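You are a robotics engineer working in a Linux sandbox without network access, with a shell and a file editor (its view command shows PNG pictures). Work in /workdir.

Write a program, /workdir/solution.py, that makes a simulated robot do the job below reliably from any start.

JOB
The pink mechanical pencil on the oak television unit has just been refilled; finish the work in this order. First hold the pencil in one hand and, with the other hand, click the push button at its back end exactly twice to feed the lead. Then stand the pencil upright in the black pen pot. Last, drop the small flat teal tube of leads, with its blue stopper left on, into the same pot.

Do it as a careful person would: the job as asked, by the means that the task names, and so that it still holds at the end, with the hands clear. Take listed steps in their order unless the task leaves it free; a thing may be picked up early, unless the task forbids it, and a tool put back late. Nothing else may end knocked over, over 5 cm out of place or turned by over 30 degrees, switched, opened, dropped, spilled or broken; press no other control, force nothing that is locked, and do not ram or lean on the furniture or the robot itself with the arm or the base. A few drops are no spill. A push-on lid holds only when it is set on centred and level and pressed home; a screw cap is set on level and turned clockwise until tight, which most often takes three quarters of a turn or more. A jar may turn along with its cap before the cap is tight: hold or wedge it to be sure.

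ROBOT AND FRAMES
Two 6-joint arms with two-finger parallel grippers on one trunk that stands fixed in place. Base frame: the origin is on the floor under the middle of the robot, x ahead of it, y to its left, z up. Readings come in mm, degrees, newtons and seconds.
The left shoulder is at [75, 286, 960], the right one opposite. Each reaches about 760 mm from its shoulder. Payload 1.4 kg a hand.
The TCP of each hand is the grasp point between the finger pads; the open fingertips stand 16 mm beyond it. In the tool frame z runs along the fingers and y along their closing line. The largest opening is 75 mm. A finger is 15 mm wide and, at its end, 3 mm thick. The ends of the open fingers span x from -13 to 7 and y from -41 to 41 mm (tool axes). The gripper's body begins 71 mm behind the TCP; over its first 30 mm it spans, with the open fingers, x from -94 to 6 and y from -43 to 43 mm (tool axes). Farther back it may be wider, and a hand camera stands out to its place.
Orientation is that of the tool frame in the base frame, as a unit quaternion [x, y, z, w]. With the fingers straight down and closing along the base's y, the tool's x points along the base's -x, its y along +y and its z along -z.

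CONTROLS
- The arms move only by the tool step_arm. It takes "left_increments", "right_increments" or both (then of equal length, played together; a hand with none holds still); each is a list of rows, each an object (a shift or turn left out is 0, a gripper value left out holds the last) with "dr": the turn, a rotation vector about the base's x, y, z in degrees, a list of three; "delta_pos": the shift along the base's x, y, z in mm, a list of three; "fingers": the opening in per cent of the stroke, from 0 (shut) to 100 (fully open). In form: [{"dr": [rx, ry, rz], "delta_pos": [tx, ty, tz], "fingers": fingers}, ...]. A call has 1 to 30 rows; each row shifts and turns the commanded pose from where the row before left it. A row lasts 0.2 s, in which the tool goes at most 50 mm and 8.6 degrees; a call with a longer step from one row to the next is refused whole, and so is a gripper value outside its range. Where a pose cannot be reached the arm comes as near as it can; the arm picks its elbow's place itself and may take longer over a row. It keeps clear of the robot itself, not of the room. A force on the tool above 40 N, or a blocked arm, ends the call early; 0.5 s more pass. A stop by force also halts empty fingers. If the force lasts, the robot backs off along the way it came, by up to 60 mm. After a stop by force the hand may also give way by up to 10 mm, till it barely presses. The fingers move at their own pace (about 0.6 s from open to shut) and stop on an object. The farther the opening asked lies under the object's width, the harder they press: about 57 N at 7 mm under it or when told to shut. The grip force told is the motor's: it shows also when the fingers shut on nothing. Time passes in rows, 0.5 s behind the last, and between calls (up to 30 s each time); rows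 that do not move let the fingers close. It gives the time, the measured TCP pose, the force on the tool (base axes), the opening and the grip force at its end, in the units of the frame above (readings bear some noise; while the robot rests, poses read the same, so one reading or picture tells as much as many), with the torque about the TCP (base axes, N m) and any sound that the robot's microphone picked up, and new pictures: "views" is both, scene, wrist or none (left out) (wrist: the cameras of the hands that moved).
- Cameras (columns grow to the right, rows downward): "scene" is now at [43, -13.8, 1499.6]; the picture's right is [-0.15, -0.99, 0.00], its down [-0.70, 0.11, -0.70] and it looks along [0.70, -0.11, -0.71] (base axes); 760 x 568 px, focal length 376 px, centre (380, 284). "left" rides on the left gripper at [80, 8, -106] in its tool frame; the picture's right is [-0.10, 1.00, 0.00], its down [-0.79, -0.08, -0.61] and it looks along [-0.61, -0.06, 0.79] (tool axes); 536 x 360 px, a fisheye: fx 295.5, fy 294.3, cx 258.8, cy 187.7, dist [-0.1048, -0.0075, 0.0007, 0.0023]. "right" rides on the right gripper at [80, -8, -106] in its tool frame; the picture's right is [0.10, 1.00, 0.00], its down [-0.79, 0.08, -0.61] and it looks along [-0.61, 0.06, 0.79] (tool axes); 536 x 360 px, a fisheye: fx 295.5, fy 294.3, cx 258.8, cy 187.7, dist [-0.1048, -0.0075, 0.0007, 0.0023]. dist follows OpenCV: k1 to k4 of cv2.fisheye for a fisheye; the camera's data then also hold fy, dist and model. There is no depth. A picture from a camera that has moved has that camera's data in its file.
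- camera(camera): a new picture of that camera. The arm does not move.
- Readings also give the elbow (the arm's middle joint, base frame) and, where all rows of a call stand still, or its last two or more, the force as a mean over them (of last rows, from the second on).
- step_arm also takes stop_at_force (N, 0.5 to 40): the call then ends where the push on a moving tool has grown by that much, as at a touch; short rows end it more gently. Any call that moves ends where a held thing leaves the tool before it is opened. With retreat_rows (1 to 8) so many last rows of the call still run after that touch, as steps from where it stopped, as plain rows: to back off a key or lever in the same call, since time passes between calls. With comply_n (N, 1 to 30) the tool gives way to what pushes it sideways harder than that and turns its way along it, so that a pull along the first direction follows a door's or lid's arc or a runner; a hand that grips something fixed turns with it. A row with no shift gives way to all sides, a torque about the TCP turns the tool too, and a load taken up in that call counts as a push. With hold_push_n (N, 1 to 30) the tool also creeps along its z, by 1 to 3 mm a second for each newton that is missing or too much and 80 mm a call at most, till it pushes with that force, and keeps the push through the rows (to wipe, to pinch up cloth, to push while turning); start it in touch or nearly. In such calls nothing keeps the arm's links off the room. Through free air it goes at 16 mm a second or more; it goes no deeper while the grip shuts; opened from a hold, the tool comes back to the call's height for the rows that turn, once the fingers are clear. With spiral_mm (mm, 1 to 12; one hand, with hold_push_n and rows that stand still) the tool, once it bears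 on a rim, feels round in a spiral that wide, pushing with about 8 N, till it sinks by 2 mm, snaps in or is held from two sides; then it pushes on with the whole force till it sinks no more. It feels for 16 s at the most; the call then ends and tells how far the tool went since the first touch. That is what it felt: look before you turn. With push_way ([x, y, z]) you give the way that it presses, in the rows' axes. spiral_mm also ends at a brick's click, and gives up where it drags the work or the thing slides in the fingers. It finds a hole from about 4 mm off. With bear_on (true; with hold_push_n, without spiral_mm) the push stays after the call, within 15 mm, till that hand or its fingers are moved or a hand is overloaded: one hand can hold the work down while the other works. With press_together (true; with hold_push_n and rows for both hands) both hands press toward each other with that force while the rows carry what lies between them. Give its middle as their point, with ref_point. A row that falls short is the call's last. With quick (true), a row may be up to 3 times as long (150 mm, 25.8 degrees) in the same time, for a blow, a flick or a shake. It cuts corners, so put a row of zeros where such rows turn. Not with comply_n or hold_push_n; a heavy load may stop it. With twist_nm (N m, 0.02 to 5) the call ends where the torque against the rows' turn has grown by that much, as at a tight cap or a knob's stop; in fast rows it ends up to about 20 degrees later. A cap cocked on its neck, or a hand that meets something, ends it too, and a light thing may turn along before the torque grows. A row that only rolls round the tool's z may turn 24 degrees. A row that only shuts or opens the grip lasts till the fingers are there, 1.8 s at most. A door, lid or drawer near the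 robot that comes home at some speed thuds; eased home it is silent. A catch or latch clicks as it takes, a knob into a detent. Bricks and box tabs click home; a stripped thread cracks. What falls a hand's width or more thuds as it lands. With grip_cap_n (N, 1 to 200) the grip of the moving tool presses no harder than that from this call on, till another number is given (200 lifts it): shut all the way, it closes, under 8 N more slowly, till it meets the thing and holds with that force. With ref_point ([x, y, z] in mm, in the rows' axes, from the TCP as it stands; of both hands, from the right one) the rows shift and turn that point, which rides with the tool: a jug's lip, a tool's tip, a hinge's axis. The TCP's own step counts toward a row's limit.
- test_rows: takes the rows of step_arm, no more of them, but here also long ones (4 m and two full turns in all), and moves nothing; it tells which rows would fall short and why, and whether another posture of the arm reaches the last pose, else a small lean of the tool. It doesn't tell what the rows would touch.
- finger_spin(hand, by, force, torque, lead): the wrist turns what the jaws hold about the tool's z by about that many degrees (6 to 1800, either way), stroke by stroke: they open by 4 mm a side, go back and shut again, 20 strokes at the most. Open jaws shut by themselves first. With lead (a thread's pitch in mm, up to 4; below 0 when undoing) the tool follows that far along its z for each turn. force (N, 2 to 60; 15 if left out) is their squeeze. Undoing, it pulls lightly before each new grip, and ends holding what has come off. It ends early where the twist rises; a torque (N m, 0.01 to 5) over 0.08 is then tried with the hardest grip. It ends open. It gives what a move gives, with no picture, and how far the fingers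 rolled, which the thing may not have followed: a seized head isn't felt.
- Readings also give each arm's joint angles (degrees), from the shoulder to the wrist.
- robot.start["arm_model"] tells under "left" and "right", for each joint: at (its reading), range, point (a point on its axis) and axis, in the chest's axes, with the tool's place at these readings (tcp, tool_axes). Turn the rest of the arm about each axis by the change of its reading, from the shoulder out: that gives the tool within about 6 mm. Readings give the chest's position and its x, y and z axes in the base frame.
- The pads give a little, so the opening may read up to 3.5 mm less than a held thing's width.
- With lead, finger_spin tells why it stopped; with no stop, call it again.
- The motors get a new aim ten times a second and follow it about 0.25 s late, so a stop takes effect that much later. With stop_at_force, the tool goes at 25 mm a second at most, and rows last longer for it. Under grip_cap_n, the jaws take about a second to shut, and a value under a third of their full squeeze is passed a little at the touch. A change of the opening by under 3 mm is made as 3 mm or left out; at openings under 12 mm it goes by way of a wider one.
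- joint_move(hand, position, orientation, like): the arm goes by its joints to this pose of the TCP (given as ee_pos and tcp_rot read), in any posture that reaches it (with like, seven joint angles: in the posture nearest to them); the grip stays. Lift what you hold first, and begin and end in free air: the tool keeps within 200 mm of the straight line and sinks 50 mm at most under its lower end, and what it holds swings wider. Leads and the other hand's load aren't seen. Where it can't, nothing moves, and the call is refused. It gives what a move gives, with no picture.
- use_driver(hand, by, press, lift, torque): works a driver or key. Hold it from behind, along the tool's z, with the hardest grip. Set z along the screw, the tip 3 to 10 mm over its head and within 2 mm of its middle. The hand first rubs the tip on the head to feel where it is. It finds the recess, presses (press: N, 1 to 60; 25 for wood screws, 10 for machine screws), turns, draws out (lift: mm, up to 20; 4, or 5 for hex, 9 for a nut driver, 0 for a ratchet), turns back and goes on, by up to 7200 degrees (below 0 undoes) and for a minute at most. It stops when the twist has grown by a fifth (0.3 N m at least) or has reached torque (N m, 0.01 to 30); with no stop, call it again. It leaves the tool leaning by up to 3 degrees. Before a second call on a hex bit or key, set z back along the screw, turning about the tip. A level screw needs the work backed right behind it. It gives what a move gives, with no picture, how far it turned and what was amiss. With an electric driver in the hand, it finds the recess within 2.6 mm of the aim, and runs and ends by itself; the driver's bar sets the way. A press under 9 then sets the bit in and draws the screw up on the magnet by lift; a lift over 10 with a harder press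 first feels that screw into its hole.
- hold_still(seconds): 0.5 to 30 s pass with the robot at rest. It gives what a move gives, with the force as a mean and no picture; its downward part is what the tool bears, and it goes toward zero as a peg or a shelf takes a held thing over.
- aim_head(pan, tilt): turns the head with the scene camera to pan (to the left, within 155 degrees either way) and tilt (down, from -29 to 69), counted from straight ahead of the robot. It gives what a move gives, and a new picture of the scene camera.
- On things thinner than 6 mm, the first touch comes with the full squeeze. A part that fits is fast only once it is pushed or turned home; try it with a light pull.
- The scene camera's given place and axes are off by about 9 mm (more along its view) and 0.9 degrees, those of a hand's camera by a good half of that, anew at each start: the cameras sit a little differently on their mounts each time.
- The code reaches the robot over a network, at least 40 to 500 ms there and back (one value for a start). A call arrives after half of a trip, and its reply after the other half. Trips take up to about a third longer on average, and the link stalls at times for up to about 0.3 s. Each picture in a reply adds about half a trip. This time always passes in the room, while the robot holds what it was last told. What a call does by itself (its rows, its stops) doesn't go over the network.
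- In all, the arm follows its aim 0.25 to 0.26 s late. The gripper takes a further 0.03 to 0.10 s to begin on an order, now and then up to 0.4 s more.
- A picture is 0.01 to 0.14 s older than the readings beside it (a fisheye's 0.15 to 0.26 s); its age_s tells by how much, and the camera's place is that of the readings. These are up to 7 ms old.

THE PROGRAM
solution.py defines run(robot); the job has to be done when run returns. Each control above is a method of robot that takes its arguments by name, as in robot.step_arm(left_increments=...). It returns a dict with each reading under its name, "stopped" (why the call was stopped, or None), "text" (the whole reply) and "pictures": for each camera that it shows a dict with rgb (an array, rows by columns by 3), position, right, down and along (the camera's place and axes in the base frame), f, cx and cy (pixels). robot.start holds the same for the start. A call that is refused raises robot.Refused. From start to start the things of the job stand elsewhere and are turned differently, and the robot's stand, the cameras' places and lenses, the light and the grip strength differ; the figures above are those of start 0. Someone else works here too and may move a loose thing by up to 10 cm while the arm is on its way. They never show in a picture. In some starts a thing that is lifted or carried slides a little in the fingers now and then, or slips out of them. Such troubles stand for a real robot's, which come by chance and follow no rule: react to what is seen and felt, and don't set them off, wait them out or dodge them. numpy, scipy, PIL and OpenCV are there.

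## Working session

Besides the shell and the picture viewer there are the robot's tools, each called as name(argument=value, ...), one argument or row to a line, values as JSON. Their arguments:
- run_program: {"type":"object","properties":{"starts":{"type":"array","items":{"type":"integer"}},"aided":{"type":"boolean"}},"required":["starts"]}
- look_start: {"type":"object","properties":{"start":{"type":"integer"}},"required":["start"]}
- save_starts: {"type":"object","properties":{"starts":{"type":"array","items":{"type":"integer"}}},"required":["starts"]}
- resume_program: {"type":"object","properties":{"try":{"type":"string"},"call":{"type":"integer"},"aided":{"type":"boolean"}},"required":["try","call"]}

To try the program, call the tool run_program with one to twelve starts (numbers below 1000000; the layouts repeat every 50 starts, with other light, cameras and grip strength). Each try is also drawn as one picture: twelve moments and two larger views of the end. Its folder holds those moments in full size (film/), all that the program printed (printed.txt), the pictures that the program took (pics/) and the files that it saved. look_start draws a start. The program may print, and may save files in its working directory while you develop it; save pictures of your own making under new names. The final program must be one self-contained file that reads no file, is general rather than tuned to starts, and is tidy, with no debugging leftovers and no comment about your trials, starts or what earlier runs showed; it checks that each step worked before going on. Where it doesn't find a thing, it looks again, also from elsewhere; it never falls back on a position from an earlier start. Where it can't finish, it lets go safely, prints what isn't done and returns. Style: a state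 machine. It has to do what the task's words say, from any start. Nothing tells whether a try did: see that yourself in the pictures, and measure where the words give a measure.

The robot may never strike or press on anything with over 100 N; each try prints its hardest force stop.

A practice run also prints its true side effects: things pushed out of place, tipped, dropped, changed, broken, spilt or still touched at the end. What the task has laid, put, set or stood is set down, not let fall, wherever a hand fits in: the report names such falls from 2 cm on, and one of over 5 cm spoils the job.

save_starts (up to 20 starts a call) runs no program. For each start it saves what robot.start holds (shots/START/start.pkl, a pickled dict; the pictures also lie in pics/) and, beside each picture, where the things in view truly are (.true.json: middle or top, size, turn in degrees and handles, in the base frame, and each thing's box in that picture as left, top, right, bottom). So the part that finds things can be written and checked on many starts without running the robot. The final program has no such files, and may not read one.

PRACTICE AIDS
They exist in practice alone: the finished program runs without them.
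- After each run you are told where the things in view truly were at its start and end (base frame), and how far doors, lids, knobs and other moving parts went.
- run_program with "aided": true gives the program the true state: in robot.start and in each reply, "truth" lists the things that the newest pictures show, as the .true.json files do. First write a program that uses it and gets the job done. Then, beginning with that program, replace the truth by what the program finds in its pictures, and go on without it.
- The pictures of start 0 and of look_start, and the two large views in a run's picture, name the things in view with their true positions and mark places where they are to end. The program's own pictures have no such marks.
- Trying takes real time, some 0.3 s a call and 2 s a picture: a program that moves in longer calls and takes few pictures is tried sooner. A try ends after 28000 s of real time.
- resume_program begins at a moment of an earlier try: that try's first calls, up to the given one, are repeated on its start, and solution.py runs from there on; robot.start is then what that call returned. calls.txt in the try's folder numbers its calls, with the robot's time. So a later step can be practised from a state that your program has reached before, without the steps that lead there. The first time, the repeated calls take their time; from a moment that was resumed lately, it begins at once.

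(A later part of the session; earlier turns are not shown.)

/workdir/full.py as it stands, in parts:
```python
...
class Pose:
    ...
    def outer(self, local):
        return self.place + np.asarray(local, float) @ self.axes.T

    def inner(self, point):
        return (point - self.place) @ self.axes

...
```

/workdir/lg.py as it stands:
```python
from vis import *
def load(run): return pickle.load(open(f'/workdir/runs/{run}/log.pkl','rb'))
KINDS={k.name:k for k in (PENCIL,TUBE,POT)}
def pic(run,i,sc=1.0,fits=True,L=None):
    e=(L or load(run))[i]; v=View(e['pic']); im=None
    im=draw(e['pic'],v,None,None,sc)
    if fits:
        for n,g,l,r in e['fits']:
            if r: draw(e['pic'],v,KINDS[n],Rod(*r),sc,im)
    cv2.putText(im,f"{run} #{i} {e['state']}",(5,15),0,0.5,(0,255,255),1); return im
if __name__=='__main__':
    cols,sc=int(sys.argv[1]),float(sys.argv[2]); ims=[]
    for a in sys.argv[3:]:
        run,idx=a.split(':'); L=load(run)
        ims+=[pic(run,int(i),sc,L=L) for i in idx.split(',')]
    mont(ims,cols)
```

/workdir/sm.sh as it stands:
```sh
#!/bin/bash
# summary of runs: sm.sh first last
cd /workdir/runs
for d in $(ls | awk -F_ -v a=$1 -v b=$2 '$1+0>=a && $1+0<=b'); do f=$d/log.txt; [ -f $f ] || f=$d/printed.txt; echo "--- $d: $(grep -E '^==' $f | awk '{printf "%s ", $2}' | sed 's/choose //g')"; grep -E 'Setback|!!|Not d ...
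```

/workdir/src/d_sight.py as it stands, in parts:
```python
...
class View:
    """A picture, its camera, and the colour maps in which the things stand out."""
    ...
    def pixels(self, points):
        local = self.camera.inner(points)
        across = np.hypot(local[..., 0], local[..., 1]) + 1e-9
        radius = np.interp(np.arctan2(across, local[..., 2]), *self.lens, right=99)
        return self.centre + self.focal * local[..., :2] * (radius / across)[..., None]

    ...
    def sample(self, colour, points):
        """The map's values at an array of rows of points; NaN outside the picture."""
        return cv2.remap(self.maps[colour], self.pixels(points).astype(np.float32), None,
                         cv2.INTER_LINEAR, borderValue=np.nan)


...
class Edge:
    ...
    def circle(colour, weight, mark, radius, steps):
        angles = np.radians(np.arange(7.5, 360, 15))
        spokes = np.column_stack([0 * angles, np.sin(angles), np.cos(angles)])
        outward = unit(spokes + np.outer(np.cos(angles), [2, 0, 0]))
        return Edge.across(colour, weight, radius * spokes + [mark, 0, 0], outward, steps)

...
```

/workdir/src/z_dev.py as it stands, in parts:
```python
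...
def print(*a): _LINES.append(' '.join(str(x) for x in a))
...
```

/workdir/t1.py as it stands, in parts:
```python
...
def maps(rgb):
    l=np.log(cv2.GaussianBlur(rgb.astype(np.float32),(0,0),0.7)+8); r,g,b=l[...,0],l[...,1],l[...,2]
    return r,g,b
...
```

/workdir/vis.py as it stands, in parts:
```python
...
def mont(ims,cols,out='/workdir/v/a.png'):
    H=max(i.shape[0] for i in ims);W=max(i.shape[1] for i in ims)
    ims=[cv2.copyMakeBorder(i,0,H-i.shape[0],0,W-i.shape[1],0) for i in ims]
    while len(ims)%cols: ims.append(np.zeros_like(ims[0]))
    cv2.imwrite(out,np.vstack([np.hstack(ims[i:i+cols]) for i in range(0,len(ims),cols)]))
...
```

```bash
cd /workdir && grep -h miss runs/031_*/log.txt | tr '\n' ' '; echo; ./sm.sh 31 31 | grep -A8 -E '317|324'; grep -n -B32 -A3 'Setback' runs/031_start324/log.txt | cut -c1-190 | head -150
```

```text
    miss [ 2.5  4.3 -5.7]     miss [-0.4  5.3  0.9]     miss [ 0.2 -1.2  0.9]     miss [-0.3 -0.4  7.8]     miss [-1.2 -0.8  2.3]     miss [ 1.3  1.9 -4.8]     miss [ 4.6 -0.7 -5.4]     miss [-1.5 -0.2 -5.6]     miss [3.1 4.  5.8]     miss [ 1.3 -1.3  1.9]     miss [2.  0.3 3.8]     miss [-0.1  1.2  0.5]     miss [ 0.5 -0.1  0.9]     miss [ 4.4  3.6 -4.7]     miss [-0.  -1.5  1.3]     miss [ 0.2  3.7 -9.7]     miss [ 0.3 -2.1 -1. ]     miss [3.4 0.3 0.7]     miss [ 2.   5.4 -0.1]     miss [-0.4  1.2 -1. ]     miss [-0.3  1.5 -4.3]     miss [-1.9  2.   3.5] 
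--- 031_start317: survey fetch click hand_over stand_pencil check_pot survey fetch recover survey fetch put_back survey fetch drop_tube check_pot finish 
Setback: the fingers did not shut on the tube of leads.
TRUTH {'mechanical pencil': ([616.0, 128.0, 774.0], 9), 'pen pot': ([603.0, 106.0, 759.0], 0), 'lead tube': ([605.0, 107.0, 733.0], 114), 'lead tube cap': ([575.0, 114.0, 719.0], 114)}
END stray [('fine pencil lead', [548.0, 16.0, 712.0])] cap 34
END t 397.9 clicks 2
--- 031_start319: survey fetch click hand_over stand_pencil check_pot survey fetch drop_tube check_pot finish 
TRUTH {'mechanical pencil': ([650.0, 236.0, 774.0], 10), 'pen pot': ([646.0, 210.0, 759.0], 0), 'lead tube': ([646.0, 208.0, 732.0], 66), 'lead tube cap': ([633.0, 237.0, 746.0], 66)}
END stray [('fine pencil lead', [548.0, 116.0, 712.0])] cap 35
END t 282.2 clicks 2
--
--- 031_start324: survey fetch click hand_over recover survey hand_over recover survey hand_over recover survey fetch put_back survey fetch hand_over stand_pencil check_pot survey fetch drop_tube check_pot finish 
Setback: the left fingers did not shut on the pencil.
Setback: the left fingers did not shut on the pencil.
   !! heard: thud, thud
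   !! stopped in row 2 (left hand): the held thing left the tool; the commanded pose is now the measured one
Setback: the right arm was stopped: stopped in row 2 (left hand): the held thing left the tool; the commanded pose is now the measured one.
TRUTH {'mechanical pencil': ([591.0, 112.0, 764.0], 35), 'pen pot': ([588.0, 111.0, 759.0], 0), 'lead tube': ([615.0, 112.0, 749.0], 22), 'lead tube cap': ([616.0, 99.0, 781.0], 22)}
END stray [('fine pencil lead', [498.0, 66.0, 712.0])] cap 35
END t 574.3 clicks 2
41-  slide left at [381.1  -5.4 842.4] trail [ 3.2 -0.9  5.8] gap 0.0 q [ 33  30 106  18  52 -46] btn -0.0 heard 0
42-    see#10 left pencil [59 59 59 59 36 36] end [406.6  -3.8 852.9] way [ 98 -11 -16] err [ 1.1 19.8 -9.9] tool [-7.6 24.7 -9.8] [-1 99 14]
43-  push left at [407.5 -11.7 845. ] trail [12.1  1.6 -2.7] gap 0.0 q [ 32  35  97  24  50 -47] btn -0.0 heard 0
44-  push left at [414.7 -13.9 842.1] trail [16.6  2.5 -1.8] gap 0.0 q [ 31  37  93  26  49 -48] btn 0.7 heard 0
45-   !! heard: click
46-  push left at [421.3 -15.2 839.9] trail [21.8  2.5 -1.5] gap 0.0 q [ 31  40  89  29  49 -48] btn 1.8 heard 1
47-  push left at [428.6 -16.9 837.7] trail [28.2  2.7 -1.6] gap 0.0 q [ 30  42  85  32  48 -49] btn 2.9 heard 1
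48-  push left at [375.   -3.5 840.5] trail [ 0.2 -1.3  2.9] gap 0.0 q [ 34  28 109  16  52 -46] btn -0.0 heard 1
49-    see#11 left pencil [58 58 58 58 58 58] end [410.6 -10.9 850.1] way [ 98 -12 -15] err [ -0.9  18.5 -11.6] tool [-13.6  34.9  -3.1] [-2 99 15]
50-  slide left at [387.  -10.8 842.5] trail [-1.9  0.3 -5.4] gap 0.0 q [ 34  31 104  19  52 -47] btn -0.0 heard 1
51-    see#12 left pencil [62 62 62 62 62 38] end [411.7 -10.8 851.2] way [ 98 -12 -15] err [  0.2  17.8 -10.6] tool [-6.5 24.2 -7.3] [ 1 99 14]
52-  push left at [410.  -14.7 836.4] trail [10.4 -0.2 -4.7] gap 0.0 q [ 32  37  94  25  51 -49] btn 0.0 heard 1
53-  push left at [416.3 -16.5 834.4] trail [15.9  0.2 -4.5] gap 0.0 q [ 32  39  91  28  50 -50] btn 1.3 heard 1
54-   !! heard: click
55-  push left at [422.4 -17.5 832.1] trail [21.6 -0.2 -4. ] gap 0.0 q [ 31  42  87  31  49 -50] btn 2.0 heard 2
56-  push left at [430.7 -20.8 829. ] trail [27.   1.4 -3.1] gap 0.0 q [ 31  45  82  34  48 -51] btn 3.0 heard 2
57-  push left at [381.9 -10.7 843.2] trail [-0.8  0.6  0.2] gap 0.0 q [ 34  30 104  19  52 -47] btn -0.0 heard 2
58-    see#13 left pencil [59 59 59 59 59 36] end [411.2 -11.3 852. ] way [ 98 -12 -15] err [ -0.2  17.2 -10.6] tool [-7.2 28.8 -7.6] [ 0 99 13]
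59-  slide left at [391.2  93.5 950. ] trail [1.7 1.4 5.6] gap 0.0 q [ 19  17  97  52  47 -65] btn -0.0 heard 2
60-== hand_over t=104.9 clicks 2
61-    see#14 scene pen pot [15 12 12  9  8  6] NONE
62-  swing right at [488.8 -37.1 860.4] trail [ 1.6 -1.4  4.5] gap 8.6 q [17 51 71 49 56 80]
63-    see#15 right pencil [62 62 62 62 62 41] end [446.   17.9 883.5] way [ 48 -73 -49] err [-8.2 -3.8 -0.6] tool [71.4 -9.1 14.4] [-100    0   -4]
64-  swing left at [371.   16.7 905.2] trail [-1.7  2.6 -4. ] gap 36.0 q [ 52  12 150 -49 129  81]
65-    see#16 left pencil [60 60 60 60 60 44] end [445.3  20.1 870. ] way [ 43 -74 -52] err [-13.2  -2.6 -16.4] tool [-10.8  16.9  79.8] [72  3 69]
66-  slide left at [407.5  12.6 877.1] trail [-2.1  4.9 -9.1] gap 36.0 q [ 45  21 145 -52 120  79]
67-    see#17 left pencil [67 67 67 67 67 44] end [455.2  24.6 869.9] way [ 38 -77 -51] err [ -7.   -0.3 -17.2] tool [-24.2   1.2  43.4] [72 -1 69]
68-  slide left at [416.6  19.2 877.3] trail [-0.4  3.5  0.4] gap 36.0 q [ 41  21 144 -52 113  77]
69-    see#18 left pencil [66 66 66 66 66 44] end [459.2  26.4 870.4] way [ 35 -79 -51] err [ -5.7   0.1 -16.6] tool [-20.6   0.   38.6] [71  0 71]
70-  slide left at [460.3   9.8 860.8] trail [ 0.2  2.1 -5.7] gap 36.0 q [ 37  30 135 -51 107  75]
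71-    see#19 left pencil [75 75 75 75 75 47] end [459.9  27.7 872.7] way [ 34 -79 -51] err [ -5.2   1.3 -14.2] tool [-18.9  -1.7 -10.2] [68 -1 73]
72-  set_fingers left at [459.3   7.3 861. ] trail [ 1.2  4.6 -5.9] gap 0.0 q [ 37  30 135 -50 106  75]
73:Setback: the left fingers did not shut on the pencil.
74-== recover t=141.5 clicks 2
75-  set_fingers left at [459.4   7.8 861.1] trail [ 1.1  4.1 -6. ] gap 28.1 q [ 37  30 135 -50 106  75]
76-  slide left at [438.2  16.2 871.6] trail [-1.9 -0.8  2.6] gap 28.1 q [ 38  24 140 -51 106  76]
77-== survey t=145.2 clicks 2
78-  swing left at [412.2 500.4 862.4] trail [0.5 3.7 2.4] gap 28.1 q [-30  25 100  35  90   0]
79-  swing right at [ 456.  -245.7  845.5] trail [ 2.6 -0.8  3.8] gap 8.6 q [  8  28 100  35  90   0]
80-    see#20 scene pen pot [37 37 37 37 37 37] end [598.7 120.5 807.6] way [   1    0 -100] err [14.2  8.5 -0.4]
81-    see#20 scene tube of leads [36 15 15 15 15 15] end [509.1  33.1 713.7] way [  3 100   0] err [10.5  8.6  0.7]
82-== choose t=157.0 clicks 2
83-== hand_over t=157.0 clicks 2
84-    see#21 scene pen pot [36 36 36 36 36 36] end [598.2 120.1 807.8] way [   1    0 -100] err [13.9  8.1 -0.2]
85-  swing right at [491.3 -36.3 864.1] trail [-0.6  1.9 -3.4] gap 8.6 q [17 51 70 49 56 80]
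86-    see#22 right pencil [63 63 63 63 63 63] end [448.5  21.2 882.3] way [ 49 -76 -43] err [-9.4 -1.9 -1.5] tool [70.8 -8.6 19.6] [-100    0  -10]
87-  swing left at [377.3  18.5 954.9] trail [-2.2  1.4  1.4] gap 36.0 q [ 50   8 153 -60 127  81]
88-  swing left at [373.2  23.2 896.9] trail [-1.8  2.4 -7.3] gap 36.0 q [ 50  16 154 -60 127  82]
89-    see#23 left pencil [60 60 60 60 60 43] end [452.7  23.5 866.6] way [ 41 -79 -45] err [-11.2  -2.3 -18.5] tool [-12.9  13.1  83. ] [74  1 67]
90-  slide left at [414.8  19.9 871.6] trail [-2.6  2.7 -7.5] gap 36.0 q [ 42  25 147 -62 114  78]
91-    see#24 left pencil [64 64 64 64 64 42] end [459.   27.5 867.4] way [ 38 -81 -45] err [ -7.2  -0.6 -17.3] tool [-21.8  -1.4  39.4] [71 -1 71]
92-  slide left at [420.1  24.5 872. ] trail [-1.8  3.5 -7.1] gap 36.0 q [ 39  25 147 -61 109  78]
93-    see#25 left pencil [65 65 65 65 65 44] end [460.9  28.8 867.4] way [ 36 -82 -45] err [ -6.7   0.  -16.4] tool [-18.9  -1.7  36.7] [69 -1 72]
94-  slide left at [462.9  11.5 859.8] trail [-1.1  2.7  0.2] gap 36.0 q [ 36  33 136 -59 105  77]
95-    see#26 left pencil [71 71 71 71 45 45] end [460.7  29.  870. ] way [ 36 -82 -44] err [ -6.1   0.  -13.6] tool [-17.1  -1.7 -10.9] [68  0 73]
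96-  set_fingers left at [460.6  10.4 859.6] trail [1.2 3.8 0.4] gap 0.0 q [ 36  33 137 -60 104  76]
97:Setback: the left fingers did not shut on the pencil.
98-== recover t=195.5 clicks 2
99-  set_fingers left at [460.7  10.5 859.6] trail [1.1 3.7 0.4] gap 28.1 q [ 36  33 137 -60 104  76]
100-  slide left at [438.7  18.6 868.6] trail [-1.1  0.3  3.2] gap 28.1 q [ 37  28 142 -61 106  77]
101-== survey t=199.2 clicks 2
102-  swing left at [412.7 500.  868.6] trail [1.6 5.1 4.5] gap 28.1 q [-30  24 100  35  89   0]
103-  swing right at [ 455.7 -244.9  846.9] trail [ 2.9 -1.6  2.4] gap 8.6 q [  8  28 100  35  90   0]
104-    see#27 scene pen pot [36 36 36 36 36  6] end [598.5 120.2 808. ] way [   1    0 -100] err [14.   8.4 -0. ]
105-== choose t=211.0 clicks 2
106-== hand_over t=211.0 clicks 2
107-    see#28 scene pen pot [37 37 37 37 37 37] end [598.8 120.6 807.8] way [   1    0 -100] err [14.3  8.6 -0.2]
108-  swing right at [491.  -38.  863.7] trail [-0.1  2.8 -2.5] gap 8.5 q [16 53 69 51 52 77]
109-    see#29 right pencil [60 60 60 60 60 60] end [447.3  16.7 886.5] way [ 50 -71 -50] err [-9.9 -1.9 -2.2] tool [70.6 -8.7 19. ] [-100    0   -9]
110-  swing left at [376.1  10.8 963.6] trail [-2.4  1.8 -0.8] gap 36.0 q [ 53   4 149 -47 131  82]
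111-  swing left at [374.4  13.5 905.5] trail [-2.8  3.3 -7.2] gap 36.0 q [ 53  13 149 -48 131  82]
112-    see#30 left pencil [62 62 62 62 43 43] end [454.5  21.  871.6] way [ 42 -75 -51] err [ -9.2  -1.8 -18.2] tool [-15.2  16.1  84.4] [75  2 66]
113-  slide left at [416.   16.4 877. ] trail [-1.6  2.5 -7.3] gap 36.0 q [ 43  22 144 -53 117  78]
114-    see#31 left pencil [67 67 67 67 43 43] end [459.8  24.5 872. ] way [ 38 -78 -50] err [ -6.9  -0.1 -17.3] tool [-20.9  -1.6  39.6] [72 -1 70]
115-  slide left at [422.3  19.9 879.8] trail [ 2.4 -0.2  5.4] gap 36.0 q [ 40  21 144 -52 112  77]
116-    see#32 left pencil [66 66 66 66 66 66] end [462.6  25.8 873. ] way [ 35 -79 -51] err [ -5.9   0.4 -16.4] tool [-18.8   0.   36.7] [70  0 71]
117-  slide left at [462.7   9.1 861.2] trail [-1.2  4.  -6.7] gap 36.0 q [ 37  30 134 -50 106  76]
118-    see#33 left pencil [72 72 72 72 72 44] end [460.4  27.  874.5] way [ 38 -78 -50] err [ -6.2   2.2 -14.5] tool [-18.5  -2.6 -12.5] [66 -2 75]
119-  slide left at [462.8   9.8 865.7] trail [-0.8  1.3  4.1] gap 36.0 q [ 37  30 135 -52 108  76]
120-    see#34 left pencil [74 74 74 74 74 46] end [458.7  24.6 875.1] way [ 38 -78 -50] err [ -8.1  -0.4 -13.8] tool [-14.   -0.6 -11.3] [68  0 73]
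121-  set_fingers left at [462.9   9.6 866.5] trail [-0.9  1.5  3.3] gap 8.8 q [ 37  30 135 -52 109  76]
122-   !! heard: thud, thud
123-   !! stopped in row 2 (left hand): the held thing left the tool; the commanded pose is now the measured one
124:Setback: the right arm was stopped: stopped in row 2 (left hand): the held thing left the tool; the commanded pose is now the measured one.
125-== recover t=249.1 clicks 2
126-  set_fingers left at [463.3  10.7 866.1] trail [-1.3  0.4  3.7] gap 28.1 q [ 37  30 135 -52 109  76]
127-  slide left at [441.1  16.5 872.1] trail [-1.3  1.3  5.6] gap 28.1 q [ 39  25 140 -52 110  76]
```

```bash
cd /workdir && python3 lg.py 2 1.6 031_start324:19,34 031_start319:19 031_start320:19 && for r in runs/031*; do echo $r $(grep -B1 'set_fingers left' $r/log.txt | grep 'left pencil' | head -1 | cut -c1-200); done; python3 - <<'P'
import pickle
L=pickle.load(open('/workdir/runs/031_start324/log.pkl','rb'))
for i in (19,20,26,27,34,35): print(i,L[i]['truth']['mechanical pencil']['centre'],L[i]['truth']['pink pencil button']['handles'],L[i]['tool'] and L[i]['tool'][0])
P
```

```text
runs/031_start104 see#19 left pencil [70 70 70 70 70 45] end [445.8 14.8 901.8] way [ 50 -79 -36] err [-6. -7.7 25. ] tool [-14.4 -1.5 -9.2] [70 -1 72]
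runs/031_start315 see#18 left pencil [74 74 74 74 46 46] end [455. 18.4 880.3] way [ 53 -71 -46] err [13.1 3.9 1. ] tool [-13.4 0.2 -12.2] [69 0 73]
runs/031_start317 see#18 left pencil [74 74 74 74 74 46] end [439.2 5.7 889.9] way [ 46 -77 -44] err [-11. -5.4 12.4] tool [-14. -1. -11.7] [68 0 74]
runs/031_start319 see#17 left pencil [73 73 73 73 73 45] end [450.1 22.7 898.6] way [ 51 -79 -34] err [ 3.1 3.2 15.3] tool [-15.7 0.6 -10.9] [67 -1 75]
runs/031_start320 see#17 left pencil [77 77 77 77 77 49] end [447.2 9.1 888.3] way [ 53 -73 -44] err [2.2 1.3 7. ] tool [-14. 0.4 -13.9] [66 -1 75]
runs/031_start324 see#19 left pencil [75 75 75 75 75 47] end [459.9 27.7 872.7] way [ 34 -79 -51] err [ -5.2 1.3 -14.2] tool [-18.9 -1.7 -10.2] [68 -1 73]
runs/031_start331 see#17 left pencil [77 77 77 77 48 48] end [453.6 13.5 891. ] way [ 49 -73 -48] err [ 3.6 -3.2 6.3] tool [-13.7 1.3 -11. ] [68 0 73]
runs/031_start356 see#18 left pencil [76 76 76 76 76 47] end [442.9 16.2 894. ] way [ 51 -78 -37] err [-3.1 -1.3 17.3] tool [-15.8 2.8 -11.4] [68 0 73]
runs/031_start358 see#18 left pencil [75 75 75 75 75 48] end [467.8 9.1 876.5] way [ 46 -70 -54] err [16. 0.3 -8.5] tool [-15.6 -2. -11.5] [67 0 75]
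19 [492.0, -35.0, 847.0] [[463.0, 27.0, 886.0]] [460.3   9.8 860.8]
20 [459.0, -245.0, 833.0] [[385.0, -247.0, 804.0]] None
26 [495.0, -35.0, 849.0] [[465.0, 30.0, 884.0]] [462.9  11.5 859.8]
27 [459.0, -245.0, 834.0] [[385.0, -246.0, 805.0]] None
34 [496.0, -36.0, 850.0] [[465.0, 26.0, 888.0]] [462.8   9.8 865.7]
35 [537.0, -48.0, 715.0] [[589.0, 12.0, 715.0]] None
```

View /workdir/v/a.png

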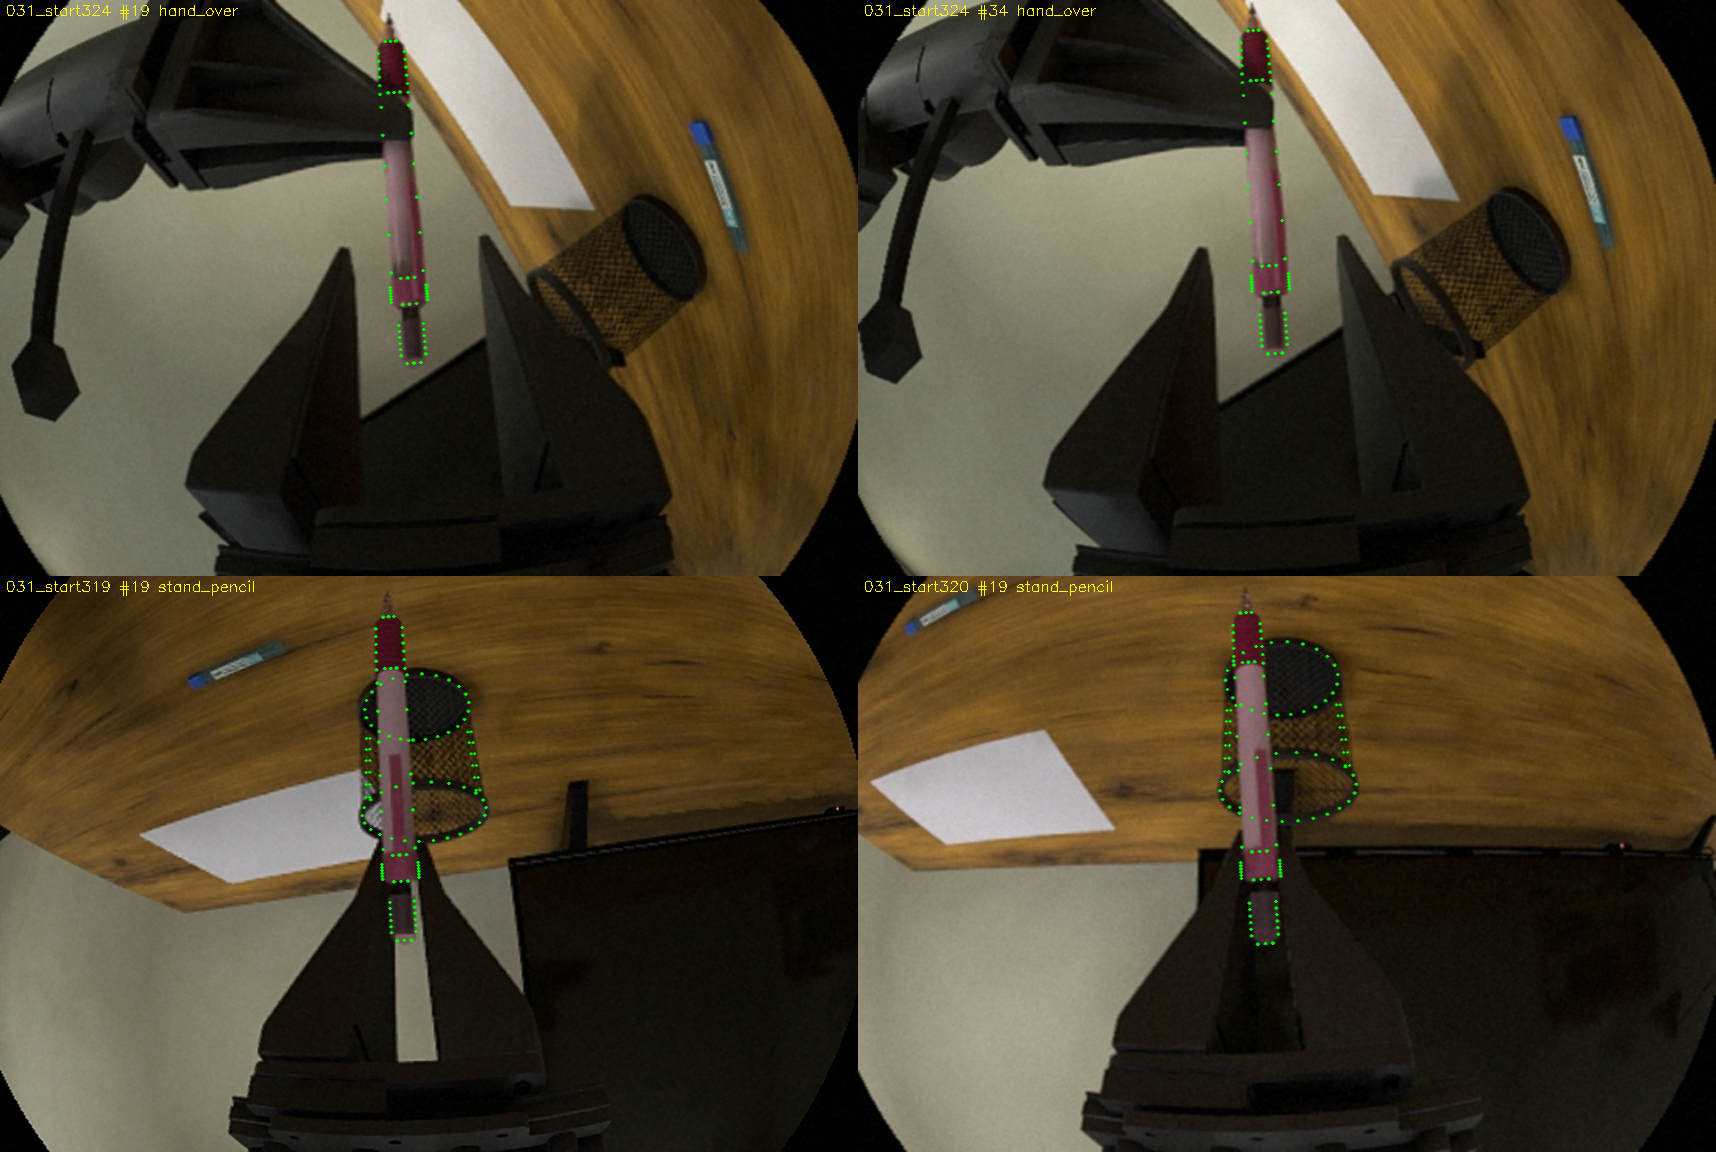

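```bash
cd /workdir && cat > t18.py <<'P'
from vis import *
import glob
S={int(d.split('/')[-2]):pickle.load(open(d,'rb')) for d in glob.glob('shots/*/start.pkl')}
def tool(s,side): return Pose(np.array(s[f'{side}_ee_pos'],float),Rotation.from_quat(s[f'{side}_tcp_rot']).as_matrix())
if __name__=='__main__':
    print(len(S))
    for k in (0,1,2,3):
      for side in ('left','right'):
        p=S[k]['pictures'][side]; T=tool(S[k],side); print(k,side,T.inner(np.array(p['position'])),np.array(p['along'])@T.axes,p['f'],p['fy'],p['cx'],p['cy'],p['dist'],S[k][f'{side}_finger_gap'])
    mont([cv2.cvtColor(S[k]['pictures'][side]['rgb'],cv2.COLOR_RGB2BGR) for k in (0,1,2,3,4,5) for side in ('left','right')],3)
P
python3 t18.py
```

```text
130
0 left [  80.2     8.25 -106.12] [-0.61 -0.06  0.79] 295.5 294.3 258.8 187.7 [-0.1  -0.01  0.    0.  ] 75.0
0 right [  79.91   -7.69 -105.34] [-0.61  0.06  0.79] 295.5 294.3 258.8 187.7 [-0.1  -0.01  0.    0.  ] 75.0
1 left [  79.18    7.31 -105.84] [-0.61 -0.06  0.79] 295.5 294.3 258.8 187.7 [-0.1  -0.01  0.    0.  ] 75.0
1 right [  79.13   -7.55 -105.65] [-0.61  0.06  0.79] 295.5 294.3 258.8 187.7 [-0.1  -0.01  0.    0.  ] 75.0
2 left [  79.8     7.2  -106.19] [-0.61 -0.06  0.79] 295.5 294.3 258.8 187.7 [-0.1  -0.01  0.    0.  ] 75.1
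2 right [  79.14   -8.05 -105.19] [-0.61  0.06  0.79] 295.5 294.3 258.8 187.7 [-0.1  -0.01  0.    0.  ] 75.1
3 left [  79.96    7.62 -106.36] [-0.61 -0.06  0.79] 295.5 294.3 258.8 187.7 [-0.1  -0.01  0.    0.  ] 75.0
3 right [  79.72   -8.3  -105.67] [-0.61  0.06  0.79] 295.5 294.3 258.8 187.7 [-0.1  -0.01  0.    0.  ] 75.0
```

View /workdir/v/a.png

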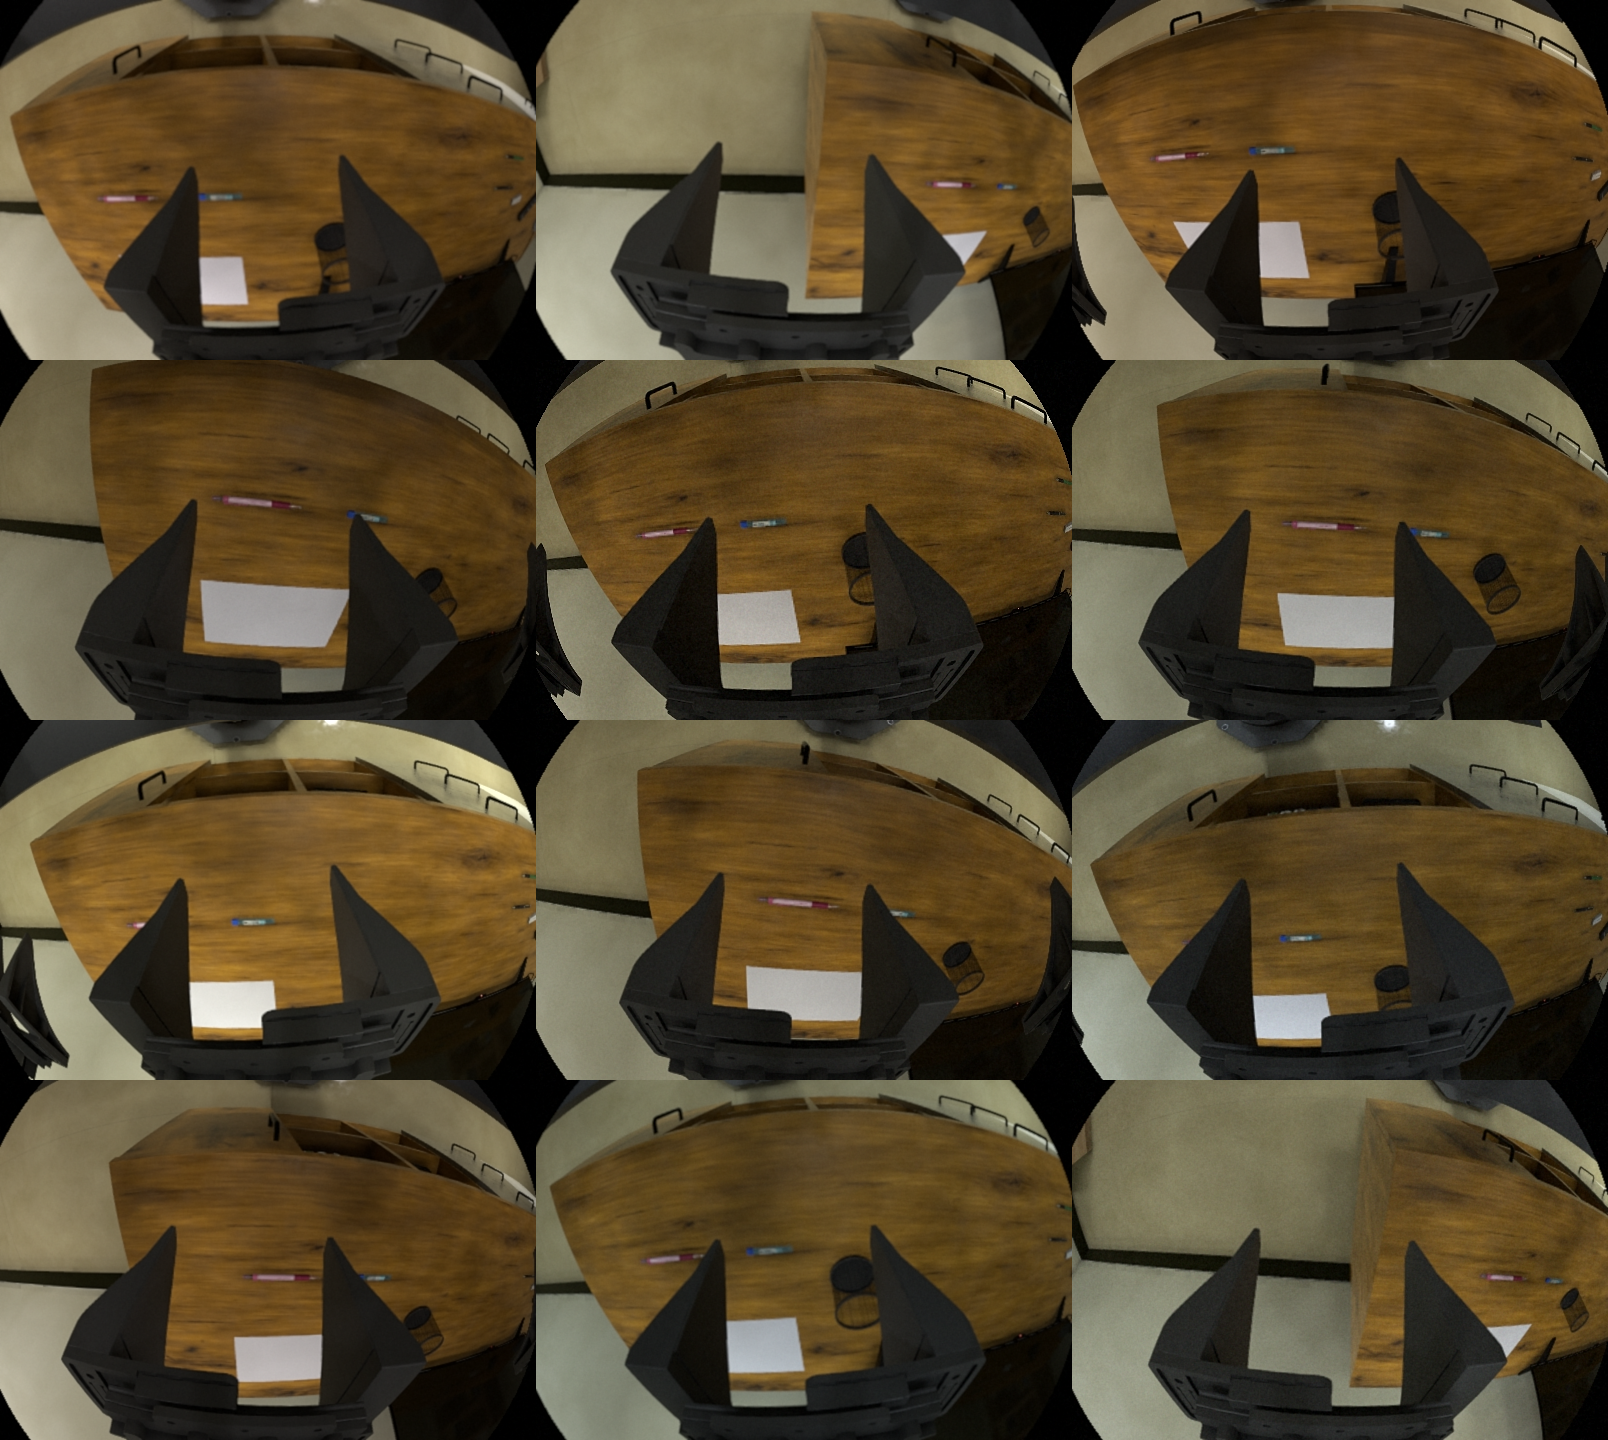

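```bash
cd /workdir && cat > t19.py <<'P'
from t18 import *
ims=[]
for k,side in ((2,'left'),(3,'left'),(3,'right'),(4,'right')):
    p=S[k]['pictures'][side]; T=tool(S[k],side); v=View(p); sc=3
    im=cv2.resize((np.clip((p['rgb'][...,::-1]/255.)**0.55*1.2,0,1)*255).astype(np.uint8),None,fx=sc,fy=sc,interpolation=cv2.INTER_CUBIC)
    for z,b,t in ((16,-11,3),(4,-18,5),(-10,-28,9),(-28,-43,14),(-47,-60,20)):
        for s in (-1,1):
            for q,c in (((b,s*37.5,z),(0,255,0)),((7,s*(37.5+t),z),(0,0,255)),((7,s*37.5,z),(255,255,0))):
                u=v.pixels(T.outer(q)); cv2.circle(im,tuple(np.round((u+.5)*sc).astype(int).tolist()),3,c,-1)
    ims.append(im[380:1080,240:1380])
mont(ims,2)
P
python3 t19.py
```

```text
(no output)
```

View /workdir/v/a.png

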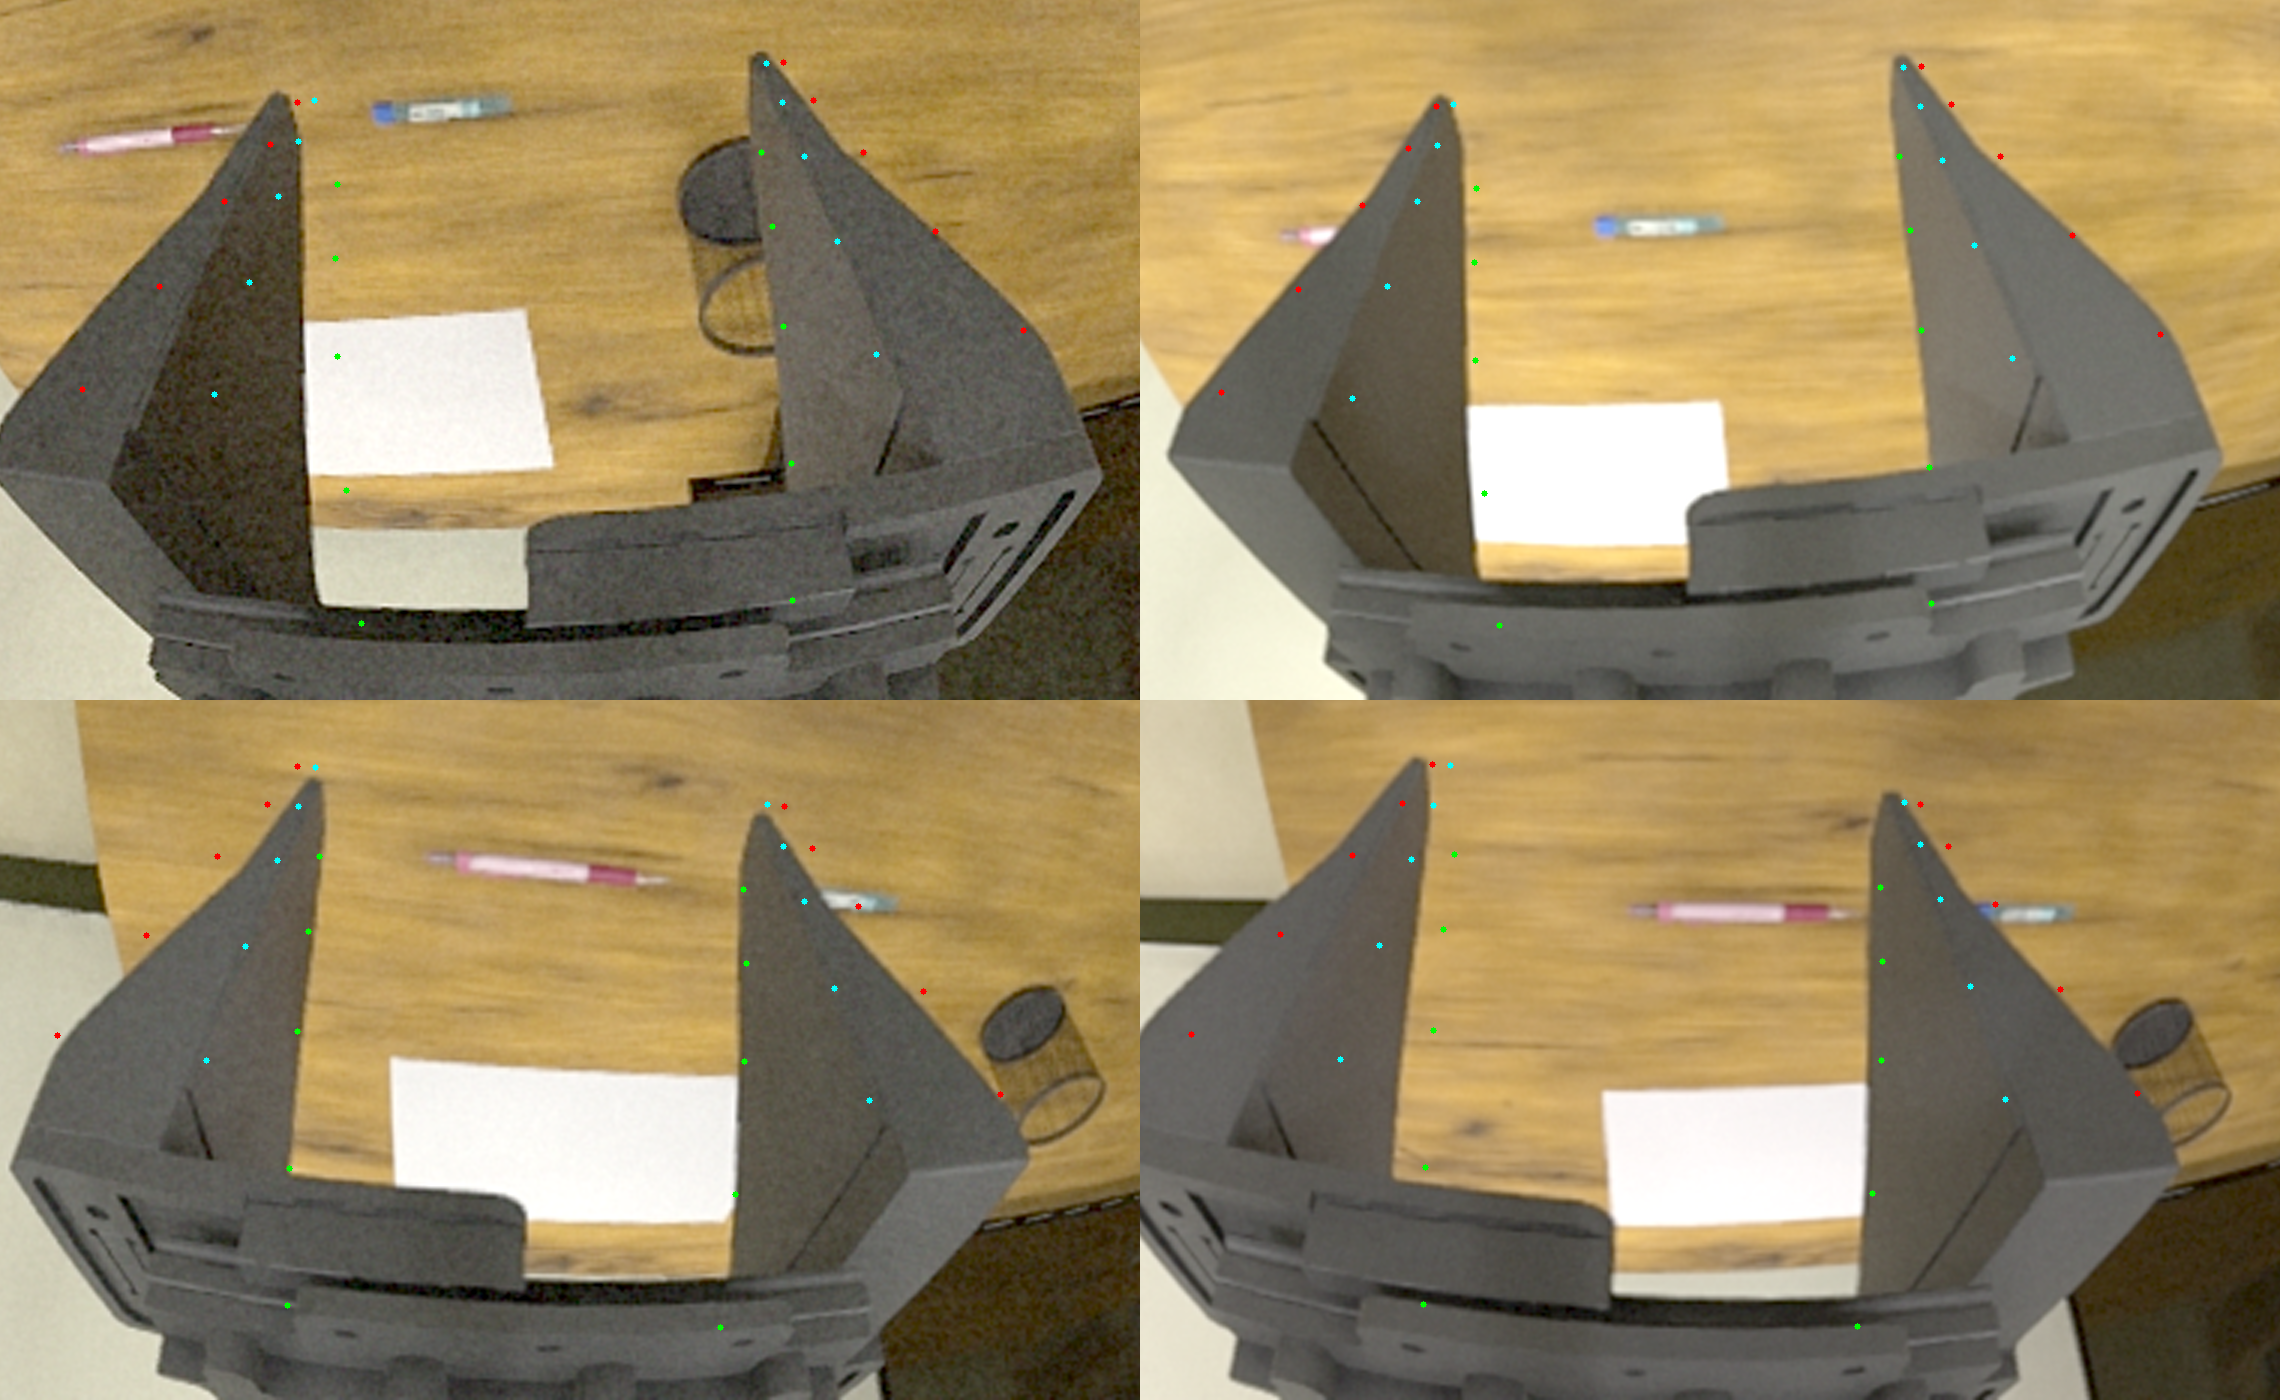

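```bash
cd /workdir && cat > t20.py <<'P'
from t18 import *
import sys
def light(p):
    sm=cv2.GaussianBlur(p['rgb'].astype(np.float32),(0,0),0.7); return np.log(sm[...,0]+8)
V=[]
for k in sorted(S):
    for side in ('left','right'):
        p=S[k]['pictures'][side]; v=View(p); v.maps={'light':light(p),'dark':v.maps['dark'],'black':v.maps['black']}; V.append((k,side,v,tool(S[k],side)))
inner=np.array([(-5,37.5,16),(-11,37.5,16),(-18,37.5,4),(-28,37.5,-10),(-38,37.5,-22)],float)
outer=np.array([(7,39.5,15),(7,42,4),(7,45,-8),(7,49,-18),(7,53,-28)],float)
tip=np.array([(7,38.5,16)],float)
def dense(P): return np.vstack([np.linspace(a,b,3,endpoint=False) for a,b in zip(P,P[1:])]+[P[-1:]])
def model():
    B=np.vstack([dense(inner),dense(outer),tip,tip,tip,tip]); n=len(dense(inner))
    O=np.array([(0,-1,0)]*n+[(0,1,0)]*n+[(0.79,0,0.61)]*4,float)
    return np.vstack([B,B*[1,-1,1]]),np.vstack([O,O*[1,-1,1]])
def contrast(v,T,P,O,steps=(0.6,1.5)):
    return sum(np.clip(v.sample('light',T.outer(P+s*O))-v.sample('light',T.outer(P-s*O)),-0.7,0.7) for s in steps)/len(steps)
def fit(v,T,B,O):
    r=np.random.default_rng(0); m=np.zeros(3); C=np.eye(3)*36
    for it in range(14):
        X=r.multivariate_normal(m,C,600 if it<2 else 150)
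        f=contrast(v,T,B+X[:,None],O,(0.6,1.5,3) if it<4 else (0.6,1.5)).mean(1); b=X[np.argsort(-f)[:20]]
        C=0.4*C+0.6*(b-m).T@(b-m)/len(b); m=b.mean(0)
    return m,f.max()
for it in range(4):
    B,O=model(); R=[fit(v,T,B,O) for k,s,v,T in V]; X=np.array([r[0] for r in R]); F=np.array([r[1] for r in R]); mean=X.mean(0)
    print('mean',mean,'sd',X.std(0),'F',np.percentile(F,[0,5,50]),'L',X[::2].mean(0),'R',X[1::2].mean(0))
    ds=np.arange(-3,3.01,0.1)
    for P,o in ((inner,(0,-1,0)),(outer,(0,1,0)),(tip,(0.79,0,0.61))):
        o=np.array(o,float); tot=0
        for (k,s,v,T),x in zip(V,X):
            for mir in ([1,1,1],[1,-1,1]): tot=tot+contrast(v,T,(P+ds[:,None,None]*o)*mir+x,o*mir,(0.5,))
        d=ds[tot.argmax(0)]; P+=d[:,None]*o+mean*[1,0,1]; print(d,P.tolist() if it==3 else '')
view=np.array([-0.61,0,0.79]); down=np.array([-0.79,0,-0.61])
A=np.c_[X@view,X@down,X[:,1]]; print('sd view,down,y',A.std(0),'max',np.abs(A).max(0))
pickle.dump((inner,outer,tip,X,F),open('t20.pkl','wb'))
P
time python3 t20.py
```

```text
mean [ 0.29 -0.32 -4.89] sd [4.75 3.24 5.32] F [0.42 0.49 0.56] L [ 0.36 -0.12 -5.23] R [ 0.22 -0.51 -4.54]
[ 0.7 -0.5  0.1 -0.1 -0.7] 
[ 0.4 -0.1 -0.8 -0.7 -0.5] 
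[1.1] 
mean [-0.02 -0.29  0.14] sd [4.76 3.23 5.2 ] F [0.43 0.53 0.62] L [ 0.12 -0.08 -0.28] R [-0.15 -0.5   0.57]
[-0.1 -0.1  0.  -0.1  0. ] 
[ 0.   0.   0.  -0.1 -0.1] 
[0.] 
mean [-0.05 -0.29  0.23] sd [4.76 3.23 5.2 ] F [0.43 0.54 0.62] L [ 0.09 -0.08 -0.21] R [-0.19 -0.49  0.66]
[ 0.   0.  -0.1  0.  -0.1] 
[0. 0. 0. 0. 0.] 
[0.] 
mean [-0.03 -0.29  0.09] sd [4.76 3.24 5.19] F [0.43 0.54 0.62] L [ 0.11 -0.09 -0.35] R [-0.18 -0.49  0.53]
[-0.1  0.   0.   0.   0. ] [[-4.814440993336518, 36.999999999999986, 11.570160491692084], [-10.814440993336518, 38.099999999999994, 11.570160491692084], [-17.81444099333652, 37.49999999999999, -0.4298395083079154], [-27.81444099333652, 37.69999999999999, -14.429839508307916], [-37.81444099333651, 38.29999999999999, -26.429839508307914]]
[0. 0. 0. 0. 0.] [[7.185559006663482, 39.900000000000006, 10.570160491692084], [7.185559006663482, 41.900000000000006, -0.4298395083079154], [7.185559006663482, 44.2, -12.429839508307916], [7.185559006663482, 48.20000000000001, -22.429839508307914], [7.185559006663482, 52.400000000000006, -32.429839508307914]]
[0.] [[8.05455900666349, 38.5, 12.24116049169209]]
sd view,down,y [6.28 3.17 3.24] max [19.41  9.74  9.64]
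real	1m5.448s
user	1m4.942s
sys	0m0.688s
```

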